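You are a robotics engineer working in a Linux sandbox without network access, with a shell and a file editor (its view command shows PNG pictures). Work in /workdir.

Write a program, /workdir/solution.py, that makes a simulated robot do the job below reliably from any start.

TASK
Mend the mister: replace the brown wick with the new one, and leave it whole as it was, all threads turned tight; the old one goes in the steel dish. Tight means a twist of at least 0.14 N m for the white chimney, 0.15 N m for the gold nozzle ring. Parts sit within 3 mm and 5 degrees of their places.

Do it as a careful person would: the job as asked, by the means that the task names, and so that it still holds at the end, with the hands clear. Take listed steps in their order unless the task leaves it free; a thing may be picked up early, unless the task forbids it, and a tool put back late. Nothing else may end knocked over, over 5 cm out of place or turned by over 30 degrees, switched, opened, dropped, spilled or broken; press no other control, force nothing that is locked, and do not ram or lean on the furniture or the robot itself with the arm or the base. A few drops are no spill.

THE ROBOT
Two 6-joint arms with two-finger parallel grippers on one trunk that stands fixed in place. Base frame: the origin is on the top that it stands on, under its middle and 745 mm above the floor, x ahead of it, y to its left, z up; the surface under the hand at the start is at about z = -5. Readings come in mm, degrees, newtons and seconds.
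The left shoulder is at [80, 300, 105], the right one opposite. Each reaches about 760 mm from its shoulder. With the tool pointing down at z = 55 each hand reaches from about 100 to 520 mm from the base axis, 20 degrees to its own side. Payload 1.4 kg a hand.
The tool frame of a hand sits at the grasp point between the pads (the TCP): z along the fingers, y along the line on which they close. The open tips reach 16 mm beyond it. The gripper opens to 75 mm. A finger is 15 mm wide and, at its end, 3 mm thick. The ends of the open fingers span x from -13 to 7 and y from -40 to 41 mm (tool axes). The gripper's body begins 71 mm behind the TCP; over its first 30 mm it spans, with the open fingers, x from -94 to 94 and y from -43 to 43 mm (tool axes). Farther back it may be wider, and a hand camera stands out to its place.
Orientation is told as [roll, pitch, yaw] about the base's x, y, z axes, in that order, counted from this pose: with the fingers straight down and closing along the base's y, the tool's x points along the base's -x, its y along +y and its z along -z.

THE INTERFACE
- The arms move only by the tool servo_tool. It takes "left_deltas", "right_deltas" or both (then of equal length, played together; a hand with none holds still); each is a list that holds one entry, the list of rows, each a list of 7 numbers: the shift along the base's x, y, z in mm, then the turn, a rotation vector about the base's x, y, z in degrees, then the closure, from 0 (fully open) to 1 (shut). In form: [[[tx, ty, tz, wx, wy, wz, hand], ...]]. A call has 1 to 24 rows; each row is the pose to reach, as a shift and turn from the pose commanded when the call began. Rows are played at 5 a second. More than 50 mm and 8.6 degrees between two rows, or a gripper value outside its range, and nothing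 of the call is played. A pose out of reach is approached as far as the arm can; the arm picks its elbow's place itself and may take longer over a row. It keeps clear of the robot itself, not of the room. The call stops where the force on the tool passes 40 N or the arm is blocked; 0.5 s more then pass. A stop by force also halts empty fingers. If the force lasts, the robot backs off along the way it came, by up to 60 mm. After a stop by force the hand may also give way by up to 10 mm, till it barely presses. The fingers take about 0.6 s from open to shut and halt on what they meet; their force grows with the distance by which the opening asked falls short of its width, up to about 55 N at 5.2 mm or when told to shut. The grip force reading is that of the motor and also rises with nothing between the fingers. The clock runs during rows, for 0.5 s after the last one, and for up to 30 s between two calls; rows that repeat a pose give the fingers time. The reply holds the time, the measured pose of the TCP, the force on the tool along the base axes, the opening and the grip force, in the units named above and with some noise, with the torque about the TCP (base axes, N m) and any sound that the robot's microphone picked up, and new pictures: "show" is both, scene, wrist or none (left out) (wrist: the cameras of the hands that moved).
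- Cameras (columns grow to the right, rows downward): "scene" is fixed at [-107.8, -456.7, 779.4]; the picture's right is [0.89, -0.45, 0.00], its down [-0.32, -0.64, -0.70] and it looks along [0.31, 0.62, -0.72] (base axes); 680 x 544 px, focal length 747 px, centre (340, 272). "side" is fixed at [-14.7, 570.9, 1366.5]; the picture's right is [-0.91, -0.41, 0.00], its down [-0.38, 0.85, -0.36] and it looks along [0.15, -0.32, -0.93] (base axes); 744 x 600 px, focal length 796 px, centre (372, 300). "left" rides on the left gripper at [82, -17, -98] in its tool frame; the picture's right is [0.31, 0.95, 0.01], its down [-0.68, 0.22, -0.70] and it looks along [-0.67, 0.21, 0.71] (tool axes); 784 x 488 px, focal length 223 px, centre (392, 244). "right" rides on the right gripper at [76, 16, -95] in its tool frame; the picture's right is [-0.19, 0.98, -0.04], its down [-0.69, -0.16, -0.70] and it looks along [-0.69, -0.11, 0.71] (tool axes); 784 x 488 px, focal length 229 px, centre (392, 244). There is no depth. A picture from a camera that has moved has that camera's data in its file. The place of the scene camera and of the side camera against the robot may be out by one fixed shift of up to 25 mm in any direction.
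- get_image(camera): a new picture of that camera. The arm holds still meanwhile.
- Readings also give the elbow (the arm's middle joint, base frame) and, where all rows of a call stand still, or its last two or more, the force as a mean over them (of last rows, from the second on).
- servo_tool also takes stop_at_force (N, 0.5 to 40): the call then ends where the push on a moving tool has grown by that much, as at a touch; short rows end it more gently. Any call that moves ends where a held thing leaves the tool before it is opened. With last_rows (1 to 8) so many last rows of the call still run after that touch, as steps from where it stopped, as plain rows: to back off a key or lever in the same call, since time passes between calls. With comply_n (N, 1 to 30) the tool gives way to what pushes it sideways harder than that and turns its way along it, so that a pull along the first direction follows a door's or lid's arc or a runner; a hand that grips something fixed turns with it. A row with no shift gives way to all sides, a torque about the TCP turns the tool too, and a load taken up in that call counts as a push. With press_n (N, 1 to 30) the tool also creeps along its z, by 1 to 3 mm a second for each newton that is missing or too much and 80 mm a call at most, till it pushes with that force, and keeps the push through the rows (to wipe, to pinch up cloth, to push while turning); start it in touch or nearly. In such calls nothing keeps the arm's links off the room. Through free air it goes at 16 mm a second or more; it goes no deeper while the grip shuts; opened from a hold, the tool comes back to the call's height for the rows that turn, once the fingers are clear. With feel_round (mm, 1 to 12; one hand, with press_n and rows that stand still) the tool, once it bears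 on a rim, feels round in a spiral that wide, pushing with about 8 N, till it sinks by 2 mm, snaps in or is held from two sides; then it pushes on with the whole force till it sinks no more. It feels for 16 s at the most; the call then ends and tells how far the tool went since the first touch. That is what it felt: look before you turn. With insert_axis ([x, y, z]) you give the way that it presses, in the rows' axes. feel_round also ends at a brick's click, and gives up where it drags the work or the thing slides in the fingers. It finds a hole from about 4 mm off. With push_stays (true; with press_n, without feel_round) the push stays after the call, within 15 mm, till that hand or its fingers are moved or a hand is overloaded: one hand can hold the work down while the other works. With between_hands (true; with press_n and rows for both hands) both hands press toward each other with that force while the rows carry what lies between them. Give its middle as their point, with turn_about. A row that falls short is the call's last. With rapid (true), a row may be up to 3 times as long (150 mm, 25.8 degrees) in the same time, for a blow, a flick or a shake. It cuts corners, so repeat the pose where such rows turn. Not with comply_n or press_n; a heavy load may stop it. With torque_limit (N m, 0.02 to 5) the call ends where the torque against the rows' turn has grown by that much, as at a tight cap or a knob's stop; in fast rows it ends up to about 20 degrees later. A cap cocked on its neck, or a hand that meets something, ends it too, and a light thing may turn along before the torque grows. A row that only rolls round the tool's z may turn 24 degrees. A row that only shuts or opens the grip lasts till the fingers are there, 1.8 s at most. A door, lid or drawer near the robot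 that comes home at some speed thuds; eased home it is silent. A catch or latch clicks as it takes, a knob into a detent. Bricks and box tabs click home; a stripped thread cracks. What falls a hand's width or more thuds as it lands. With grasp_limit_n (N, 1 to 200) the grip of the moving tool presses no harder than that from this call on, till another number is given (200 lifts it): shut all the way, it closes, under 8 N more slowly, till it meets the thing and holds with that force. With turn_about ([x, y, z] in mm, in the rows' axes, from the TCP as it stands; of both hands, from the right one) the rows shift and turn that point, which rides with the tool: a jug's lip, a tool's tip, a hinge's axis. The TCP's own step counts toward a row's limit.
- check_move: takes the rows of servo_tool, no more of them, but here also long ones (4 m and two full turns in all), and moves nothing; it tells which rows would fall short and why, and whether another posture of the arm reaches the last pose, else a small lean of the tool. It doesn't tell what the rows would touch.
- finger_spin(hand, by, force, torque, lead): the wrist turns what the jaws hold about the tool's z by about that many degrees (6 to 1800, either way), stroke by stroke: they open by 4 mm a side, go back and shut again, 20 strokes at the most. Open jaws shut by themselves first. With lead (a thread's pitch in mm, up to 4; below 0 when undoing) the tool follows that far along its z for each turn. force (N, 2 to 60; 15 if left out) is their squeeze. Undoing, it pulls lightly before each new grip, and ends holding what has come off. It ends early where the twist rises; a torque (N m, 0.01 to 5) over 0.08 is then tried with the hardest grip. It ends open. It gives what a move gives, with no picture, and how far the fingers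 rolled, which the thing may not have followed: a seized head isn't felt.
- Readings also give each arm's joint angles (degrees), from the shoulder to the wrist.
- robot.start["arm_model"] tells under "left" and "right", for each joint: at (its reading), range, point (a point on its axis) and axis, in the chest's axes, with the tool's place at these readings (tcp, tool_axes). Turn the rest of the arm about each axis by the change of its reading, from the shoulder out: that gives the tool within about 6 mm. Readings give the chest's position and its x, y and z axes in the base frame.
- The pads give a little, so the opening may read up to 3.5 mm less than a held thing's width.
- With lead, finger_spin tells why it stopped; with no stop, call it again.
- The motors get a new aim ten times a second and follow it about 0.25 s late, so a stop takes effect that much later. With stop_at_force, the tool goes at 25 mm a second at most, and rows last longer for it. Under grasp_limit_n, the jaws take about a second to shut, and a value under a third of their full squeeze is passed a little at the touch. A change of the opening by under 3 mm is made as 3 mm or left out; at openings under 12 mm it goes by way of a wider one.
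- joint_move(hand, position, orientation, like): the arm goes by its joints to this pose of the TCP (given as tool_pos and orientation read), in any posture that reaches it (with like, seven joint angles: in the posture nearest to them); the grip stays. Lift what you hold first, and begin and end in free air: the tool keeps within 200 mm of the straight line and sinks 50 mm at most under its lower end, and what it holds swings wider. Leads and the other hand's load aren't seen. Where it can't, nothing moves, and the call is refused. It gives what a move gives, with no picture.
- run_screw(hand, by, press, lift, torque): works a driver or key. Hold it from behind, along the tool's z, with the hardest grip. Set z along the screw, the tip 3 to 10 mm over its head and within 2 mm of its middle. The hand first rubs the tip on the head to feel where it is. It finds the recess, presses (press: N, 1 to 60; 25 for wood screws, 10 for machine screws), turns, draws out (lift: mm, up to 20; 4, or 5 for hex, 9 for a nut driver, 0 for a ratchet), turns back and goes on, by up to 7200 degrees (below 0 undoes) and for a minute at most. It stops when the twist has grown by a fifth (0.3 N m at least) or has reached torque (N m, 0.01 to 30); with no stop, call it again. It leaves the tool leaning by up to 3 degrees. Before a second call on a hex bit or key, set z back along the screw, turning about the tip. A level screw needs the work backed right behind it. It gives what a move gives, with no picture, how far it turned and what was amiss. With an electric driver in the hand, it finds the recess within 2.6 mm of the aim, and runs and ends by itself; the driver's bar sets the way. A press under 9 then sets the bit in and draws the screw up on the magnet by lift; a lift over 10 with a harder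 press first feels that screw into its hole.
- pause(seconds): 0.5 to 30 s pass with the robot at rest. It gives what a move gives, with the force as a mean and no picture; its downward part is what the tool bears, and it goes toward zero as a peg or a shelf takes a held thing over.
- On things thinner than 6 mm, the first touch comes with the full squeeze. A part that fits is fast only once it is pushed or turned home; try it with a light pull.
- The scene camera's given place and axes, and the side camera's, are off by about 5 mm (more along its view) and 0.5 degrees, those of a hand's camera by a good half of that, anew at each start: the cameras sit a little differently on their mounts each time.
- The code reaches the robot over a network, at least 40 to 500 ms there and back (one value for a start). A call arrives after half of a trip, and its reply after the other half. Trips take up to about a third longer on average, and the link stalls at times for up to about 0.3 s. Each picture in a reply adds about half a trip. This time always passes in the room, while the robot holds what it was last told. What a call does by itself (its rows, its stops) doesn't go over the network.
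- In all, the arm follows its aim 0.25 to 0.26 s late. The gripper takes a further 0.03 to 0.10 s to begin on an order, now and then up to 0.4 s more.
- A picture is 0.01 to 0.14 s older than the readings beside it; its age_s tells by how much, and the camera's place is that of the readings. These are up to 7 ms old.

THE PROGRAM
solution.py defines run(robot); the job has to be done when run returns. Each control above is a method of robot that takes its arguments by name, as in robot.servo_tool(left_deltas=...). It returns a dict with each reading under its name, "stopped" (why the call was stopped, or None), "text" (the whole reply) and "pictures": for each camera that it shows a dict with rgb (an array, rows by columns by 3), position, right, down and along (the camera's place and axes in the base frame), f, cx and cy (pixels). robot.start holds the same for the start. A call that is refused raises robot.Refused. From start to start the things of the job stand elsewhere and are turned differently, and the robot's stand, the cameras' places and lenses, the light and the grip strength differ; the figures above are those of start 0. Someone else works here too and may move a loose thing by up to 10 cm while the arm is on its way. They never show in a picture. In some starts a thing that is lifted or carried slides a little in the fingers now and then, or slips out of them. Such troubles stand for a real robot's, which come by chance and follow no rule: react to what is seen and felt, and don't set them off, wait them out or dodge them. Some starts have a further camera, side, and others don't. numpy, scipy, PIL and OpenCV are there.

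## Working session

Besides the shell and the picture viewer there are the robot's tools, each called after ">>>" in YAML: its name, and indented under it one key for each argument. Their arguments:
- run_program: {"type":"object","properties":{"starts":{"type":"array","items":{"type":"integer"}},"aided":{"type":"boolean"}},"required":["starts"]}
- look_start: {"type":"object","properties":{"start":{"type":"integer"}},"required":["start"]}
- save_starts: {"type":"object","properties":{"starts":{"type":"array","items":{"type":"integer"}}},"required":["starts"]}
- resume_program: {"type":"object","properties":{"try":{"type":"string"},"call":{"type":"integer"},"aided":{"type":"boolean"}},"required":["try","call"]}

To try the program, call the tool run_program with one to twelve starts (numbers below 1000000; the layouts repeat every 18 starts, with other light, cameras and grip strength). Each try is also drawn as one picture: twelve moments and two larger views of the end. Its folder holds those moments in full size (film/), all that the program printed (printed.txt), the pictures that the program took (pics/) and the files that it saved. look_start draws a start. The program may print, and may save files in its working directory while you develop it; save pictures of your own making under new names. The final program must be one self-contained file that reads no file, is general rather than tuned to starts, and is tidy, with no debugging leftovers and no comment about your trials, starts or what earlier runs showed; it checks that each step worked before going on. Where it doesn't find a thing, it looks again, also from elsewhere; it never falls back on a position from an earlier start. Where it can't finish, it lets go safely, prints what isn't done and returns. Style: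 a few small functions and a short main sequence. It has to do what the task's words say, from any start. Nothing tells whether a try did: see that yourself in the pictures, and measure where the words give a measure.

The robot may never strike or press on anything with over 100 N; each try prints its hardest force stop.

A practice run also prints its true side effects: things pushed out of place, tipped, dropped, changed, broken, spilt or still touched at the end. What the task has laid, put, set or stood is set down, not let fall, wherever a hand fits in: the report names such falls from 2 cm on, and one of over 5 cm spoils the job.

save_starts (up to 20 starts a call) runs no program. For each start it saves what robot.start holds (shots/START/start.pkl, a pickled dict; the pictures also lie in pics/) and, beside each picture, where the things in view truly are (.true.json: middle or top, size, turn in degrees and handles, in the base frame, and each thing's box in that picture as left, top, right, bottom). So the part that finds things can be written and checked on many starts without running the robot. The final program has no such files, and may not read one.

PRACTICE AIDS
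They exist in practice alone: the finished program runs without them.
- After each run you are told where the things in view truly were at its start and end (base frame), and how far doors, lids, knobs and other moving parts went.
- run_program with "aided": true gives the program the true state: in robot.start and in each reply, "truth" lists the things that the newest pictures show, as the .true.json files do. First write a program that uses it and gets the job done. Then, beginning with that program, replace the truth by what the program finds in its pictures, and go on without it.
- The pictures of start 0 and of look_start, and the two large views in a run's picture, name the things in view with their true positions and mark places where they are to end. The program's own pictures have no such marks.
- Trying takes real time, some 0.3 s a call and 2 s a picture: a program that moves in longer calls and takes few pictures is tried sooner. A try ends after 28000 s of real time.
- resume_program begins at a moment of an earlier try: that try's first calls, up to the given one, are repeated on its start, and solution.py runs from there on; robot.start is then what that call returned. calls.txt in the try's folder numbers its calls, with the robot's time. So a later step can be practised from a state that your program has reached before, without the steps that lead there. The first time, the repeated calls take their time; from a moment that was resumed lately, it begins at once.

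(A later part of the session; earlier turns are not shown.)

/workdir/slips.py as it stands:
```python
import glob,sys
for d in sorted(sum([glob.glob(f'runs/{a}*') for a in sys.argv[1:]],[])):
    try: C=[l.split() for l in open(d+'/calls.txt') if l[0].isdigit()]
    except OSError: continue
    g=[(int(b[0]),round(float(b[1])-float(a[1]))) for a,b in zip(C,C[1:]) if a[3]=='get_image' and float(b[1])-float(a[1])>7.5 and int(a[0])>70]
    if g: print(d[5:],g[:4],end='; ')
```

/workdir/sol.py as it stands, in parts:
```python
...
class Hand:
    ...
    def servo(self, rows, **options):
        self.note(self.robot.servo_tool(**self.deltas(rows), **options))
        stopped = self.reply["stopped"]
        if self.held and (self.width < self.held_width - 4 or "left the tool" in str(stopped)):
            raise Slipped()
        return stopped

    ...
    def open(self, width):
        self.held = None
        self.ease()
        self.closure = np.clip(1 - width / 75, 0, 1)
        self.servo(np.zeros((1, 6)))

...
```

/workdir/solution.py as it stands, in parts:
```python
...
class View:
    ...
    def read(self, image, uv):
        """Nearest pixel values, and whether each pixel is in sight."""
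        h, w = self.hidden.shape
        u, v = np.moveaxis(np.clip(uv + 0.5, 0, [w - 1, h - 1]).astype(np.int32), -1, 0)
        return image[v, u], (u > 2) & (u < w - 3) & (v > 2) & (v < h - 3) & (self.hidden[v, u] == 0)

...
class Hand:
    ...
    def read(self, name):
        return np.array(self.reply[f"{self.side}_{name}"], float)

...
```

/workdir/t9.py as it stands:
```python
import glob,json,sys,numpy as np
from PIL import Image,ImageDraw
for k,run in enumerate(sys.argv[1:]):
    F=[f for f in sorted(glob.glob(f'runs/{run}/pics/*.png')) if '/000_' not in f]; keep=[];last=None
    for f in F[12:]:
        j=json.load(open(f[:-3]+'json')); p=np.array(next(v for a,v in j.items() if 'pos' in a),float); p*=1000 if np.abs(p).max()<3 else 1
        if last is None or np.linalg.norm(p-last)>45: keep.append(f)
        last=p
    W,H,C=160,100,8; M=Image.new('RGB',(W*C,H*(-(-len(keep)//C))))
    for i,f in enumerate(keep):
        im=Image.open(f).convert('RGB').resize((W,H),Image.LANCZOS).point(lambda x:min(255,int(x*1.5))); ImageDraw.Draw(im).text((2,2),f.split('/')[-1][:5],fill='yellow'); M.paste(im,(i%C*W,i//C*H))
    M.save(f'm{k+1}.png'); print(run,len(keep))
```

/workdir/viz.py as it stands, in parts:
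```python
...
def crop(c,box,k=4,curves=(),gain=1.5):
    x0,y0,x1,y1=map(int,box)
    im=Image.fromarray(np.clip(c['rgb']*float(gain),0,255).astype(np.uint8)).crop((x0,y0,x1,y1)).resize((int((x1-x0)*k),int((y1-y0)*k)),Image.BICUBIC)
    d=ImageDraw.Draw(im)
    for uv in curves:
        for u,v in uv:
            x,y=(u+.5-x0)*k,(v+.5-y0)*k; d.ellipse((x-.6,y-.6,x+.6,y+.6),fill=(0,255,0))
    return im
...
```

View /workdir/m2.png

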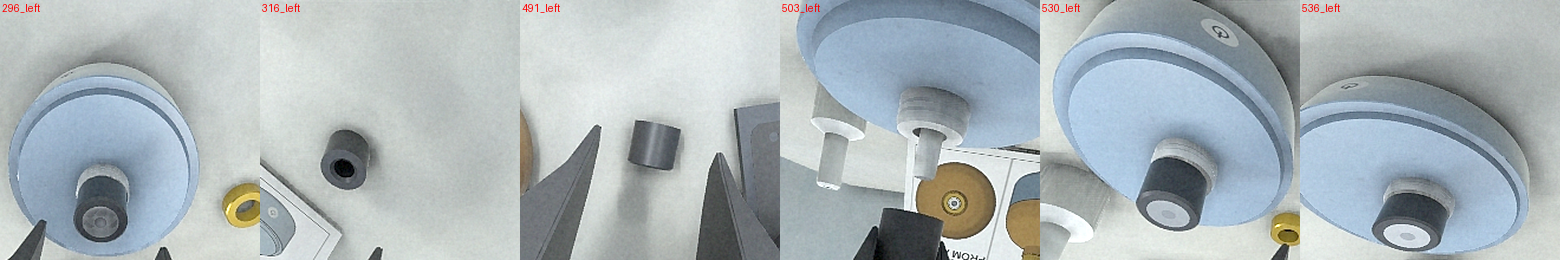

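View /workdir/m1.png

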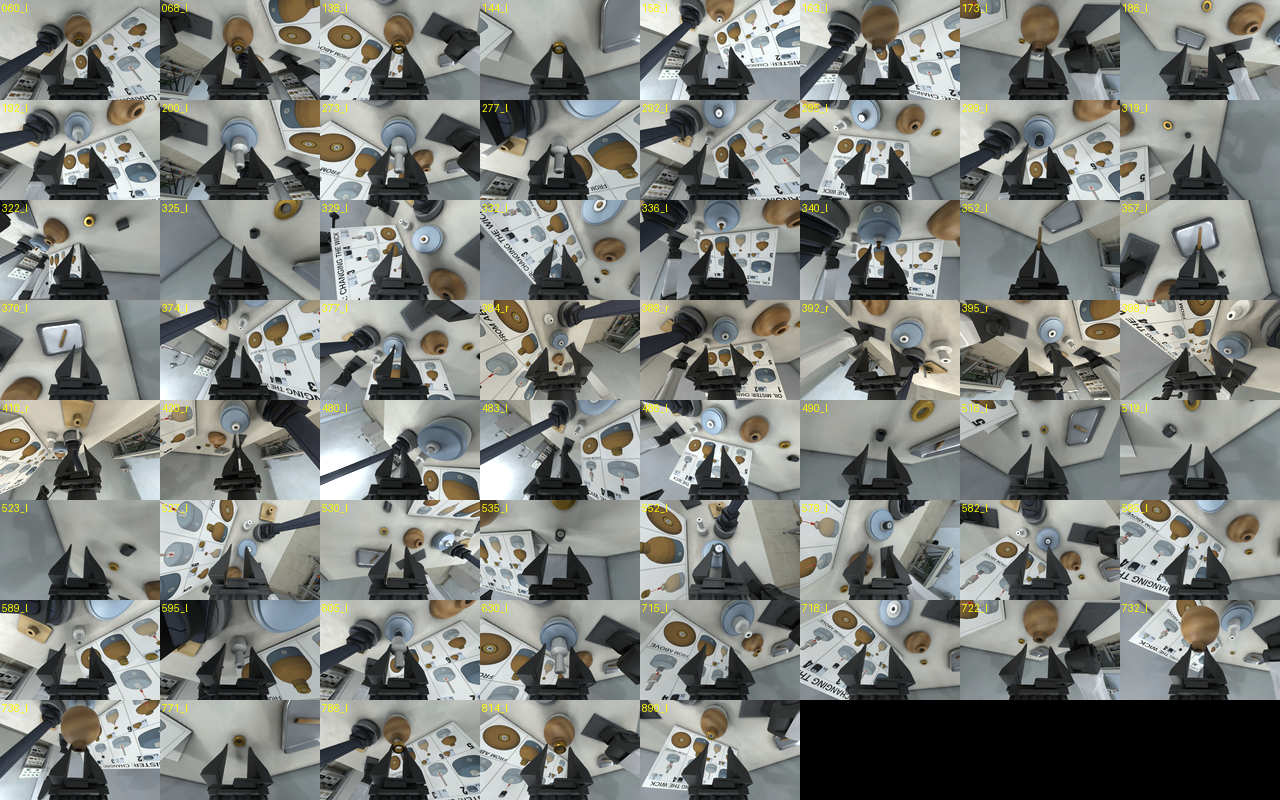

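```bash
cd /workdir; sed -n 252,273p runs/061_start222/calls.txt | tr '\n' ';' | sed 's/servo_tool/sv/g'; echo; sed -n 258,280p runs/061_start224/calls.txt | tr '\n' ';'| sed 's/servo_tool/sv/g'; echo; ls runs/061_start222/pics | grep png | awk -F_ '$1>290 && $1<320' | tr '\n' ' '; ls runs/061_start224/pics | grep png | awk -F_ '$1>290 && $1<326' | tr '\n' ' '; python3 - <<'E'
from PIL import Image,ImageDraw
import glob
F=[f for f in sorted(glob.glob('runs/061_start222/pics/*.png')) if 295<int(f.split('/')[-1][:3])<314][-4:]+[f for f in sorted(glob.glob('runs/061_start224/pics/*.png')) if 298<int(f.split('/')[-1][:3])<320][-3:]+['runs/061_start224/pics/579_left.png']
M=Image.new('RGB',(4*392,2*244))
for i,f in enumerate(F):
    im=Image.open(f).convert('RGB').resize((392,244),Image.LANCZOS).point(lambda x:min(255,int(255*(x/170)**.75)));ImageDraw.Draw(im).text((2,2),f[14:],fill='red');M.paste(im,(392*(i%4),244*(i//4)))
M.save('m2.png')
E
```

```text
252 538.6 s get_image;253 540.4 s sv;254 540.8 s check_move;255 542.7 s sv;256 543.1 s get_image;257 545.3 s sv;258 545.7 s get_image;259 547.4 s sv;260 548.7 s sv;261 550.0 s sv;262 552.5 s sv;263 555.2 s sv;264 556.5 s check_move;265 562.2 s sv;266 563.7 s sv;267 565.1 s sv;268 567.2 s sv;269 568.1 s check_move;270 570.4 s sv;271 570.8 s get_image;272 580.5 s check_move;273 582.8 s sv;
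258 512.7 s check_move;259 514.9 s sv;260 515.1 s get_image;261 516.6 s sv;262 518.1 s sv;263 518.4 s get_image;264 519.8 s sv;265 520.9 s sv;266 522.1 s sv;267 523.2 s sv;268 524.3 s sv;269 526.7 s sv;270 529.2 s sv;271 530.5 s check_move;272 536.0 s sv;273 541.0 s sv;274 542.2 s sv;275 544.1 s sv;276 544.8 s check_move;277 547.9 s sv;278 548.2 s get_image;279 561.7 s check_move;280 564.8 s sv;
292_left.png 296_left.png 298_left.png 312_left.png 316_left.png 319_left.png 292_left.png 295_left.png 299_left.png 303_left.png 319_left.png 322_left.png 325_left.png Traceback (most recent call last):
  File "<stdin>", line 6, in <module>
    fp = builtins.open(filename, "rb")
FileNotFoundError: [Errno 2] No such file or directory: 'runs/061_start224/pics/579_left.png'
```

View /workdir/m2.png

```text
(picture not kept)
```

```bash
cd /workdir && printf 'def run(robot):\n    print(robot.start.get("stopped"), "|", " ".join(l for l in robot.start["text"].split("\\n") if not l.startswith(("right","chest")))[:700])\n' > solution.py
```

```text
(no output)
```

>>> resume_program:
  try: "061_start222"
  call: 266

```text
start 222: the program ran to its end; ended at 564 s after 0 calls; force stops 0; side effects: none; picture: runs/062_start222/film.png
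truly, at the start (base frame, mm): mister tank middle [152.0, 42.0, 27.0], turned -130.0 degrees; new wick middle [36.0, -112.0, 39.0], turned -177.0 degrees; wooden cover middle [152.0, 42.0, 81.0], turned -130.0 degrees; white chimney middle [152.0, 42.0, 88.0], turned -130.0 degrees; gold nozzle ring middle [152.0, 42.0, 127.0], turned -130.0 degrees; mist dish top [249.0, 414.0, -2.0], turned -106.0 degrees; steel dish middle [249.0, 414.0, 5.0], turned -106.0 degrees; mister leaflet middle [472.0, 64.0, 127.0], turned -113.0 degrees; wick stand middle [50.0, -127.0, 11.0], turned -86.0 degrees
truly, at the end (base frame, mm): mister tank middle [154.0, 43.0, 27.0], turned -127.0 degrees; new wick middle [36.0, -112.0, 39.0], turned -177.0 degrees; wooden cover middle [283.0, 189.0, 34.0], turned -60.0 degrees; white chimney middle [201.0, -77.0, 36.0], turned 66.0 degrees; gold nozzle ring middle [265.0, 71.0, 1.0], turned 165.0 degrees; brown wick middle [154.0, 43.0, 42.0], turned -127.0 degrees; mist dish top [249.0, 414.0, -2.0], turned -106.0 degrees; steel dish middle [249.0, 414.0, 5.0], turned -106.0 degrees; mister leaflet middle [472.0, 64.0, 127.0], turned -113.0 degrees; wick stand middle [50.0, -127.0, 11.0], turned -86.0 degrees
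stopped in row 2 (left hand): the held thing left the tool; the commanded pose is now the measured one | clock: 563.7 left_tool_pos: [345.2, 306.4, 51.2] left_orientation: [-2.2, 0.1, -1.2] left_ft_force: [0.7, 0.0, 0.0] left_ft_torque: [0.0, 0.01, -0.01] left_width: 12.5 left_finger_force: 0.0 left_joint angles: [-2.1, 14.8, 0.0, 104.8, 60.6, 87.8, -3.3] left_elbow: [147.0, 303.0, 360.0] left joints allow a turn about the tool's z of: [120.0, -130.0] stopped in row 2 (left hand): the held thing left the tool; the commanded pose is now the measured one
```

>>> resume_program:
  try: "061_start224"
  call: 273

```text
start 224: the program ran to its end; ended at 541 s after 0 calls; force stops 0; side effects: none; picture: runs/063_start224/film.png
truly, at the start (base frame, mm): mister tank middle [112.0, 81.0, 28.0], turned -130.0 degrees; new wick middle [-39.0, -88.0, 39.0], turned 15.0 degrees; wooden cover middle [112.0, 81.0, 81.0], turned -130.0 degrees; white chimney middle [112.0, 81.0, 88.0], turned -130.0 degrees; gold nozzle ring middle [112.0, 81.0, 126.0], turned -130.0 degrees; mist dish top [211.0, 494.0, 0.0], turned -133.0 degrees; steel dish middle [211.0, 494.0, 7.0], turned -133.0 degrees; mister leaflet middle [314.0, 3.0, 129.0], turned -117.0 degrees; wick stand middle [-43.0, -111.0, 12.0], turned -106.0 degrees
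truly, at the end (base frame, mm): mister tank middle [112.0, 82.0, 28.0], turned -129.0 degrees; new wick middle [-39.0, -88.0, 39.0], turned 15.0 degrees; black mist head middle [395.0, 400.0, 9.0], turned 156.0 degrees; wooden cover middle [209.0, 240.0, 35.0], turned 30.0 degrees; white chimney middle [100.0, -41.0, 37.0], turned 111.0 degrees; gold nozzle ring middle [313.0, 357.0, 3.0], turned -151.0 degrees; brown wick middle [112.0, 82.0, 42.0], turned -129.0 degrees; mist dish top [211.0, 494.0, 0.0], turned -133.0 degrees; steel dish middle [211.0, 494.0, 7.0], turned -133.0 degrees; mister leaflet middle [314.0, 3.0, 129.0], turned -117.0 degrees; wick stand middle [-43.0, -111.0, 12.0], turned -106.0 degrees
stopped in row 19 (left hand): the held thing left the tool; the commanded pose is now the measured one | clock: 541.0 left_tool_pos: [354.7, 280.1, 100.6] left_orientation: [-3.6, -6.2, 18.7] left_ft_force: [-2.0, -0.6, -0.5] left_ft_torque: [-0.04, 0.03, 0.03] left_width: 0.0 left_finger_force: 32.8 left_joint angles: [0.3, 7.7, 0.0, 101.3, 64.0, 88.6, 19.0] left_elbow: [115.1, 300.0, 367.0] left joints allow a turn about the tool's z of: [140.0, -100.0] head pan, tilt: [42.8, 66.6] heard: thud stopped in row 19 (left hand): the held thing left the tool; the commanded pose is now the measured one
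```

```bash
cd /workdir && cp solution_060.py solution.py
```

```text
(no output)
```

```bash
cd /workdir && cmp solution.py solution_060.py && python3 - <<'E'
import glob,re
for d in sorted(glob.glob('runs/0[2-6]*_start*')):
    n=int(d.split('start')[1])
    try: C=[l.split() for l in open(d+'/calls.txt') if l[0].isdigit()]
    except OSError: continue
    src=open(d+'/solution.py').read()
    if 'FORCED' in src or len(C)<250: continue
    g=[(int(b[0]),round(float(b[1])-float(a[1]))) for a,b in zip(C,C[1:]) if a[3]=='get_image' and float(b[1])-float(a[1])>7.5 and int(a[0])>70]
    if g or n%18 in (6,8): print(d[5:],'L',n%18,len(C),g[:3])
E
```

```text
022_start51 L 15 421 [(267, 8), (415, 14)]
022_start60 L 6 450 [(276, 8), (444, 12)]
023_start34 L 16 640 [(250, 8)]
023_start39 L 3 677 [(264, 8)]
023_start40 L 4 658 [(264, 8), (266, 8), (547, 11)]
023_start44 L 8 349 [(250, 8), (269, 8)]
023_start60 L 6 631 [(266, 8), (288, 9)]
024_start44 L 8 1006 []
025_start44 L 8 776 []
025_start49 L 13 673 [(401, 27)]
025_start62 L 8 743 []
027_start114 L 6 730 [(560, 22)]
027_start116 L 8 739 []
028_start122 L 14 720 [(543, 17)]
028_start125 L 17 458 [(248, 18)]
035_start132 L 6 679 []
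035_start134 L 8 706 []
039_start152 L 8 885 []
041_start184 L 4 724 [(326, 8)]
042_start186 L 6 708 []
042_start188 L 8 740 [(558, 25), (583, 21)]
046_start199 L 1 731 [(120, 12), (722, 13)]
046_start206 L 8 752 []
047_start199 L 1 688 [(120, 12)]
048_start199 L 1 777 [(120, 12)]
050_start1 L 1 417 [(128, 12), (173, 11)]
050_start2 L 2 593 [(131, 13), (192, 13), (265, 13)]
050_start4 L 4 651 [(197, 10), (414, 9), (506, 10)]
050_start5 L 5 443 [(128, 12), (206, 10), (282, 12)]
050_start8 L 8 424 [(147, 10), (194, 11)]
050_start9 L 9 355 [(231, 16)]
055_start210 L 12 611 [(573, 23), (585, 9), (588, 25)]
055_start213 L 15 601 [(563, 20), (572, 9), (578, 22)]
058_start20 L 2 816 [(366, 11), (604, 30), (643, 16)]
059_start210 L 12 889 [(385, 10), (637, 28), (674, 26)]
061_start222 L 6 755 [(272, 10), (426, 8)]
061_start224 L 8 833 [(279, 14), (468, 8)]
062_start222 L 6 266 []
063_start224 L 8 273 []
```

```bash
cd /workdir && for a in 027_start114:560 028_start122:543 042_start188:558 055_start210:573 055_start213:563; do r=${a%:*}; n=${a#*:}; echo -n "$r: "; sed -n "$((n-22)),$((n))p" runs/$r/calls.txt | awk '{printf "%s%s:%.1f ", $1, substr($4,1,1), $2-p; p=$2}' | cut -d' ' -f2-; done; grep -h -B3 "pull_off True" runs/05[6-9]*/dbg.txt runs/044*/dbg.txt | grep -A1 "fit_thing cover" | grep clasp | awk '{print $(NF-4),$(NF-3),$(NF-2),$(NF-1),$NF}' | tr '\n' ';'
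```

```text
027_start114: 539s:1.3 540s:2.9 541c:1.1 542s:3.6 543g:0.4 544s:1.9 545c:0.7 546s:3.2 547g:0.4 548s:1.7 549g:0.3 550s:1.6 551s:1.3 552s:1.3 553s:2.0 554s:2.3 555s:1.7 556s:2.1 557c:0.8 558s:2.7 559g:0.3 560c:22.4 
028_start122: 522g:0.0 523s:1.0 524c:0.2 525s:3.7 526g:0.1 527s:1.1 528s:1.1 529s:1.0 530g:0.0 531s:1.1 532s:1.0 533s:0.9 534s:1.2 535s:2.2 536c:1.1 537s:2.1 538s:1.0 539s:1.8 540c:0.4 541s:3.6 542g:0.0 543c:17.1 
042_start188: 537c:0.7 538s:2.0 539g:0.1 540s:1.2 541c:0.3 542s:4.2 543g:0.1 544s:1.5 545g:0.1 546s:1.2 547s:1.1 548s:1.0 549s:1.8 550s:2.2 551c:1.0 552s:1.3 553s:1.1 554s:1.8 555c:0.6 556s:4.0 557g:0.1 558c:25.4 
055_start210: 552g:0.2 553s:1.2 554c:0.3 555s:2.2 556g:0.2 557s:1.2 558s:1.2 559g:0.2 560s:1.2 561s:1.1 562s:1.0 563s:1.1 564s:1.4 565s:2.3 566c:1.0 567s:2.3 568s:1.0 569s:1.9 570c:0.6 571s:1.6 572g:0.2 573c:22.7 
055_start213: 542c:0.3 543s:1.7 544g:0.2 545s:1.3 546s:1.2 547s:1.3 548s:1.1 549g:0.1 550s:1.3 551s:1.2 552s:1.1 553s:1.1 554s:1.1 555s:1.1 556s:1.8 557s:2.0 558s:1.1 559s:2.1 560c:0.7 561s:3.1 562g:0.2 563c:20.3 
miss [ 4.8 -0.1 -0.1];miss [ 3.8 0.4 -0.5];miss [ 3.9 -0.3 -0.2];miss [ 3.7 -0.9 0.1];miss [ 1.5 -1.1 -0.2];miss [ 5.3 -0.3 -0.9];w33.8 miss [3.1 0.7 0.3];miss [ 4.6 1. -0.4];miss [ 3.5 0.4 -0.4];w35.6 miss [6.5 1.5 1.1];miss [ 3. 0.1 -0.5];miss [ 3.6 0.2 -0.1];miss [ 3.9 -0.2 -0.3];miss [ 3.9 1.5 -0.9];miss [ 4.2 0.1 -0.6];miss [ 3.2 0.1 -0.2];miss [ 5.8 0. -0.1];miss [ 1.6 -0.6 -0.4];
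```

```bash
cd /workdir && python3 - <<'E'
from PIL import Image,ImageDraw
import glob
def pic(run,call):
    C=[l.split() for l in open(f'runs/{run}/calls.txt') if l[0].isdigit()]
    k=[int(c[0]) for c in C if c[3]=='get_image'].index(call)
    return [f for f in sorted(glob.glob(f'runs/{run}/pics/*.png')) if '/000_' not in f][k]
F=[pic(*a) for a in (('027_start114',549),('028_start122',530),('042_start188',545),('055_start210',559),('055_start213',549))]
def near(run,a,b): return [f for f in sorted(glob.glob(f'runs/{run}/pics/*.png')) if a<=int(f.split('/')[-1][:3])<b][-1]
F+=[near('060_start218',618,630),near('061_start222',646,657),near('061_start224',722,731),near('055_start214',641,654)]
M=Image.new('RGB',(5*280,2*240))
for i,f in enumerate(F):
    im=Image.open(f).convert('RGB').crop((285,120,495,300)).resize((280,240),Image.LANCZOS).point(lambda x:min(255,int(255*(x/190)**.8)));ImageDraw.Draw(im).text((2,2),f[14:22]+f[-12:-9],fill='white');M.paste(im,(280*(i%5),240*(i//5)))
M.save('m2.png')
E
```

```text
(no output)
```

View /workdir/m2.png

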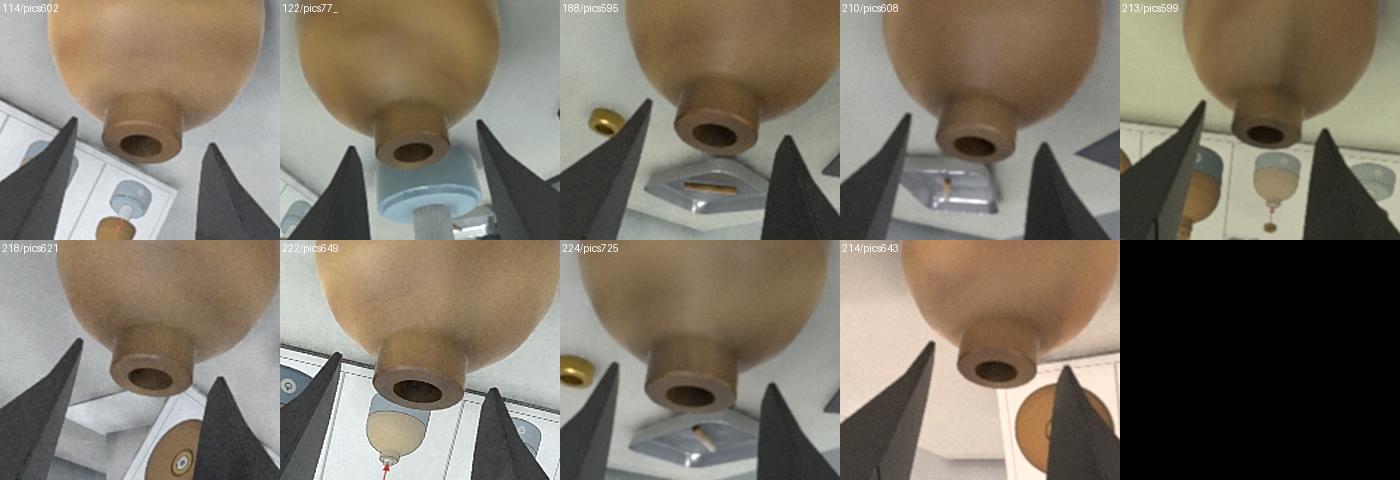

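```bash
cd /workdir && cmp solution.py solution_060.py
```

```text
(no output)
```

>>> run_program:
  starts: [229,230,231,232,233]

```text
start 229: the program ran to its end; ended at 1145 s after 721 calls; force stops 0; side effects: none; picture: runs/064_start229/film.png
truly, at the start (base frame, mm): mister tank middle [180.0, 86.0, 27.0], turned -54.0 degrees; new wick middle [145.0, -54.0, 39.0], turned -46.0 degrees; wooden cover middle [180.0, 86.0, 80.0], turned -54.0 degrees; white chimney middle [180.0, 86.0, 88.0], turned -54.0 degrees; gold nozzle ring middle [180.0, 86.0, 125.0], turned -54.0 degrees; mist dish top [144.0, 475.0, 0.0], turned -70.0 degrees; mister leaflet middle [447.0, 242.0, 129.0], turned -99.0 degrees; steel dish middle [144.0, 475.0, 6.0], turned -70.0 degrees; wick stand middle [166.0, -74.0, 12.0], turned -73.0 degrees
truly, at the end (base frame, mm): mister tank middle [179.0, 85.0, 27.0], turned -55.0 degrees; new wick middle [179.0, 86.0, 42.0], turned -17.0 degrees; wooden cover middle [179.0, 85.0, 80.0], turned -65.0 degrees; white chimney middle [179.0, 85.0, 88.0], turned -132.0 degrees; gold nozzle ring middle [179.0, 85.0, 125.0], turned -83.0 degrees; brown wick middle [138.0, 486.0, 5.0], turned -136.0 degrees; mist dish top [142.0, 477.0, 0.0], turned -70.0 degrees; mister leaflet middle [447.0, 242.0, 129.0], turned -99.0 degrees; wick stand middle [166.0, -74.0, 12.0], turned -73.0 degrees; steel dish middle [142.0, 477.0, 6.0], turned -70.0 degrees

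start 230: the program ran to its end; ended at 1229 s after 686 calls; force stops 0; side effects: none; picture: runs/064_start230/film.png
truly, at the start (base frame, mm): mister tank middle [220.0, -111.0, 24.0], turned -90.0 degrees; new wick middle [144.0, -484.0, 36.0], turned 102.0 degrees; wooden cover middle [220.0, -111.0, 77.0], turned -90.0 degrees; white chimney middle [220.0, -111.0, 85.0], turned -90.0 degrees; gold nozzle ring middle [220.0, -111.0, 123.0], turned -90.0 degrees; mist dish top [157.0, 130.0, -3.0], turned -78.0 degrees; mister leaflet middle [464.0, -226.0, 126.0], turned -85.0 degrees; wick stand middle [125.0, -478.0, 9.0], turned -74.0 degrees; steel dish middle [157.0, 130.0, 3.0], turned -78.0 degrees
truly, at the end (base frame, mm): mister tank middle [220.0, -112.0, 24.0], turned -92.0 degrees; new wick middle [219.0, -112.0, 39.0], turned -149.0 degrees; wooden cover middle [220.0, -112.0, 77.0], turned -84.0 degrees; white chimney middle [220.0, -112.0, 85.0], turned 62.0 degrees; gold nozzle ring middle [220.0, -112.0, 123.0], turned -152.0 degrees; brown wick middle [145.0, 133.0, 2.0], turned -131.0 degrees; mist dish top [156.0, 132.0, -3.0], turned -78.0 degrees; mister leaflet middle [464.0, -226.0, 126.0], turned -85.0 degrees; steel dish middle [156.0, 132.0, 3.0], turned -78.0 degrees; wick stand middle [125.0, -478.0, 9.0], turned -74.0 degrees

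start 231: the program ran to its end; ended at 1268 s after 687 calls; force stops 0; side effects: none; picture: runs/064_start231/film.png
truly, at the start (base frame, mm): mister tank middle [148.0, 77.0, 22.0], turned -60.0 degrees; new wick middle [127.0, -95.0, 34.0], turned 147.0 degrees; wooden cover middle [148.0, 77.0, 75.0], turned -60.0 degrees; white chimney middle [148.0, 77.0, 82.0], turned -60.0 degrees; gold nozzle ring middle [148.0, 77.0, 119.0], turned -60.0 degrees; mist dish top [280.0, 475.0, -6.0], turned -100.0 degrees; mister leaflet middle [526.0, 121.0, 123.0], turned -98.0 degrees; steel dish middle [280.0, 475.0, 1.0], turned -100.0 degrees; wick stand middle [147.0, -110.0, 7.0], turned -76.0 degrees
truly, at the end (base frame, mm): mister tank middle [134.0, 86.0, 22.0], turned -36.0 degrees; new wick middle [134.0, 86.0, 36.0], turned -170.0 degrees; wooden cover middle [134.0, 86.0, 75.0], turned -134.0 degrees; white chimney middle [134.0, 86.0, 82.0], turned 132.0 degrees; gold nozzle ring middle [134.0, 86.0, 119.0], turned -125.0 degrees; brown wick middle [289.0, 482.0, -1.0], turned 2.0 degrees; mist dish top [280.0, 475.0, -6.0], turned -100.0 degrees; mister leaflet middle [526.0, 121.0, 123.0], turned -98.0 degrees; wick stand middle [147.0, -110.0, 7.0], turned -76.0 degrees; steel dish middle [280.0, 475.0, 1.0], turned -100.0 degrees

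start 232: the program ran to its end; ended at 1294 s after 785 calls; force stops 0; side effects: none; picture: runs/064_start232/film.png
truly, at the start (base frame, mm): mister tank middle [163.0, 147.0, 28.0], turned -57.0 degrees; new wick middle [57.0, -114.0, 40.0], turned 45.0 degrees; wooden cover middle [163.0, 147.0, 84.0], turned -57.0 degrees; white chimney middle [163.0, 147.0, 92.0], turned -57.0 degrees; gold nozzle ring middle [163.0, 147.0, 132.0], turned -57.0 degrees; mist dish top [177.0, 518.0, -2.0], turned -90.0 degrees; mister leaflet middle [455.0, 118.0, 127.0], turned -98.0 degrees; steel dish middle [177.0, 518.0, 5.0], turned -90.0 degrees; wick stand middle [72.0, -127.0, 12.0], turned -94.0 degrees
truly, at the end (base frame, mm): mister tank middle [162.0, 146.0, 28.0], turned -61.0 degrees; new wick middle [162.0, 146.0, 44.0], turned -10.0 degrees; wooden cover middle [162.0, 145.0, 84.0], turned -62.0 degrees; white chimney middle [162.0, 146.0, 92.0], turned -166.0 degrees; gold nozzle ring middle [162.0, 146.0, 132.0], turned 60.0 degrees; brown wick middle [191.0, 499.0, 4.0], turned -163.0 degrees; mist dish top [177.0, 518.0, -2.0], turned -90.0 degrees; mister leaflet middle [455.0, 118.0, 127.0], turned -98.0 degrees; steel dish middle [177.0, 518.0, 5.0], turned -90.0 degrees

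start 233: the program ran to its end; ended at 1241 s after 746 calls; force stops 0; side effects: none; picture: runs/064_start233/film.png
truly, at the start (base frame, mm): mister tank middle [170.0, -44.0, 27.0], turned 74.0 degrees; new wick middle [52.0, 119.0, 40.0], turned 101.0 degrees; wooden cover middle [170.0, -44.0, 83.0], turned 74.0 degrees; white chimney middle [170.0, -44.0, 91.0], turned 74.0 degrees; gold nozzle ring middle [170.0, -44.0, 131.0], turned 74.0 degrees; mist dish top [192.0, -467.0, -2.0], turned 76.0 degrees; steel dish middle [192.0, -467.0, 5.0], turned 76.0 degrees; wick stand middle [52.0, 119.0, 11.0], turned 97.0 degrees
truly, at the end (base frame, mm): mister tank middle [170.0, -43.0, 27.0], turned 74.0 degrees; new wick middle [170.0, -43.0, 43.0], turned 73.0 degrees; wooden cover middle [170.0, -44.0, 83.0], turned 4.0 degrees; white chimney middle [170.0, -43.0, 91.0], turned 23.0 degrees; gold nozzle ring middle [170.0, -43.0, 131.0], turned 65.0 degrees; brown wick middle [161.0, -481.0, 3.0], turned 166.0 degrees; mist dish top [192.0, -467.0, -2.0], turned 76.0 degrees; steel dish middle [192.0, -467.0, 5.0], turned 76.0 degrees
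```

```bash
cd /workdir; python3 slips.py 064; cat runs/064_start*/printed.txt; cmp solution.py runs/064_start233/solution.py && echo "final file = file last run"; grep -n -i "trial\|debug\|truth\|earlier run\|start [0-9]" solution.py; python3 - <<'E'
import numpy as np
for n,w,d,y in ((232,(191,499),(177,518),-90),(233,(161,-481),(192,-467),76),(221,(730,148),(737,180),171),(218,(741,36),(750,62),162)):
    a=np.radians(y);v=np.subtract(w,d);print(n,round(v@[np.cos(a),np.sin(a)]),round(v@[-np.sin(a),np.cos(a)]))
E
python3 t9.py 061_start227
```

```text
064_start233 [(366, 8)]; final file = file last run
232 19 14
233 -21 27
221 2 33
218 1 28
061_start227 50
```

View /workdir/m1.png

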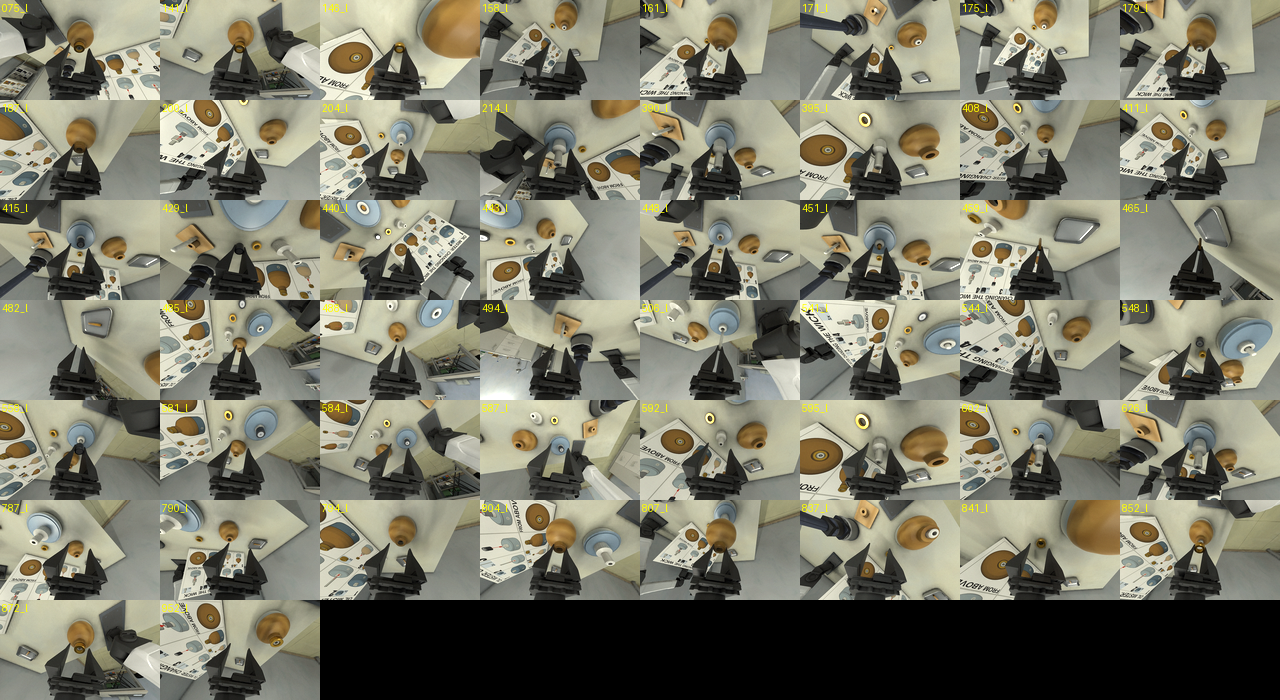

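```bash
cd /workdir && python3 - <<'E'
import glob,re
for d in sorted(glob.glob('runs/06[014]_start*')):
    C=[l.split() for l in open(d+'/calls.txt') if l[0].isdigit()]
    P=iter([f for f in sorted(glob.glob(d+'/pics/*.png')) if '/000_' not in f])
    s=''.join({'s':'s','c':'c','p':'p'}.get(c[3][0]) or next(P).split('_')[-1][0] for c in C)
    # one mark per journey that ends in a picture; a bar for each spell of turning
    t=re.sub(r'c+s{1,5}([lr])',lambda m:m.group(1).upper(),s)
    t=re.sub(r'(?:[sc]+[lr]){5,}[sc]*','|',t); t=re.sub('[sclr]','',t)
    print(d[-3:],' '.join(f"{x.count('L')}+{x.count('R')}" for x in re.split(r'\|+',t)))
E
python3 t9.py 064_start233
```

```text
216 12+0 5+0 25+0 8+0 1+0
217 11+0 5+0 25+0 8+0 1+0
218 11+0 5+0 26+0 8+0 1+0
219 11+0 5+0 26+0 8+0 1+0
220 0+16 11+45 0+1
221 11+0 5+0 25+0 9+0 1+0
222 11+0 5+0 31+8 8+0 1+0
223 11+0 5+0 25+0 8+0 1+0
224 13+0 57+9 1+0
225 14+0 50+0 1+0
227 89+0
228 12+0 5+0 26+0 8+0 1+0
229 13+0 5+0 27+0 8+0 1+0
230 0+11 0+5 0+25 0+9 0+1
231 12+0 5+0 30+0 8+0 1+0
232 76+8
233 0+12 0+5 10+28 0+8 0+1
064_start233 56
```

View /workdir/m1.png

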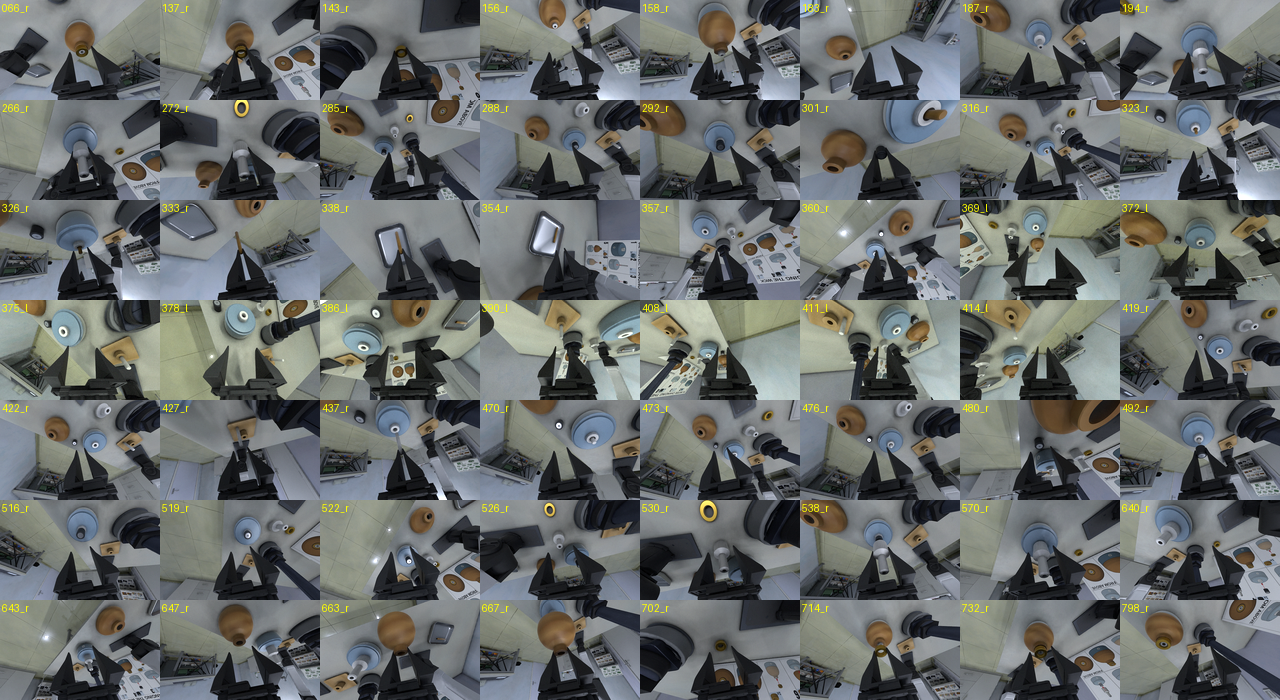

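```bash
cd /workdir && python3 t9.py 064_start231 064_start232 060_start220 061_start225 064_start229
```

```text
064_start231 51
064_start232 55
060_start220 57
061_start225 49
064_start229 48
```

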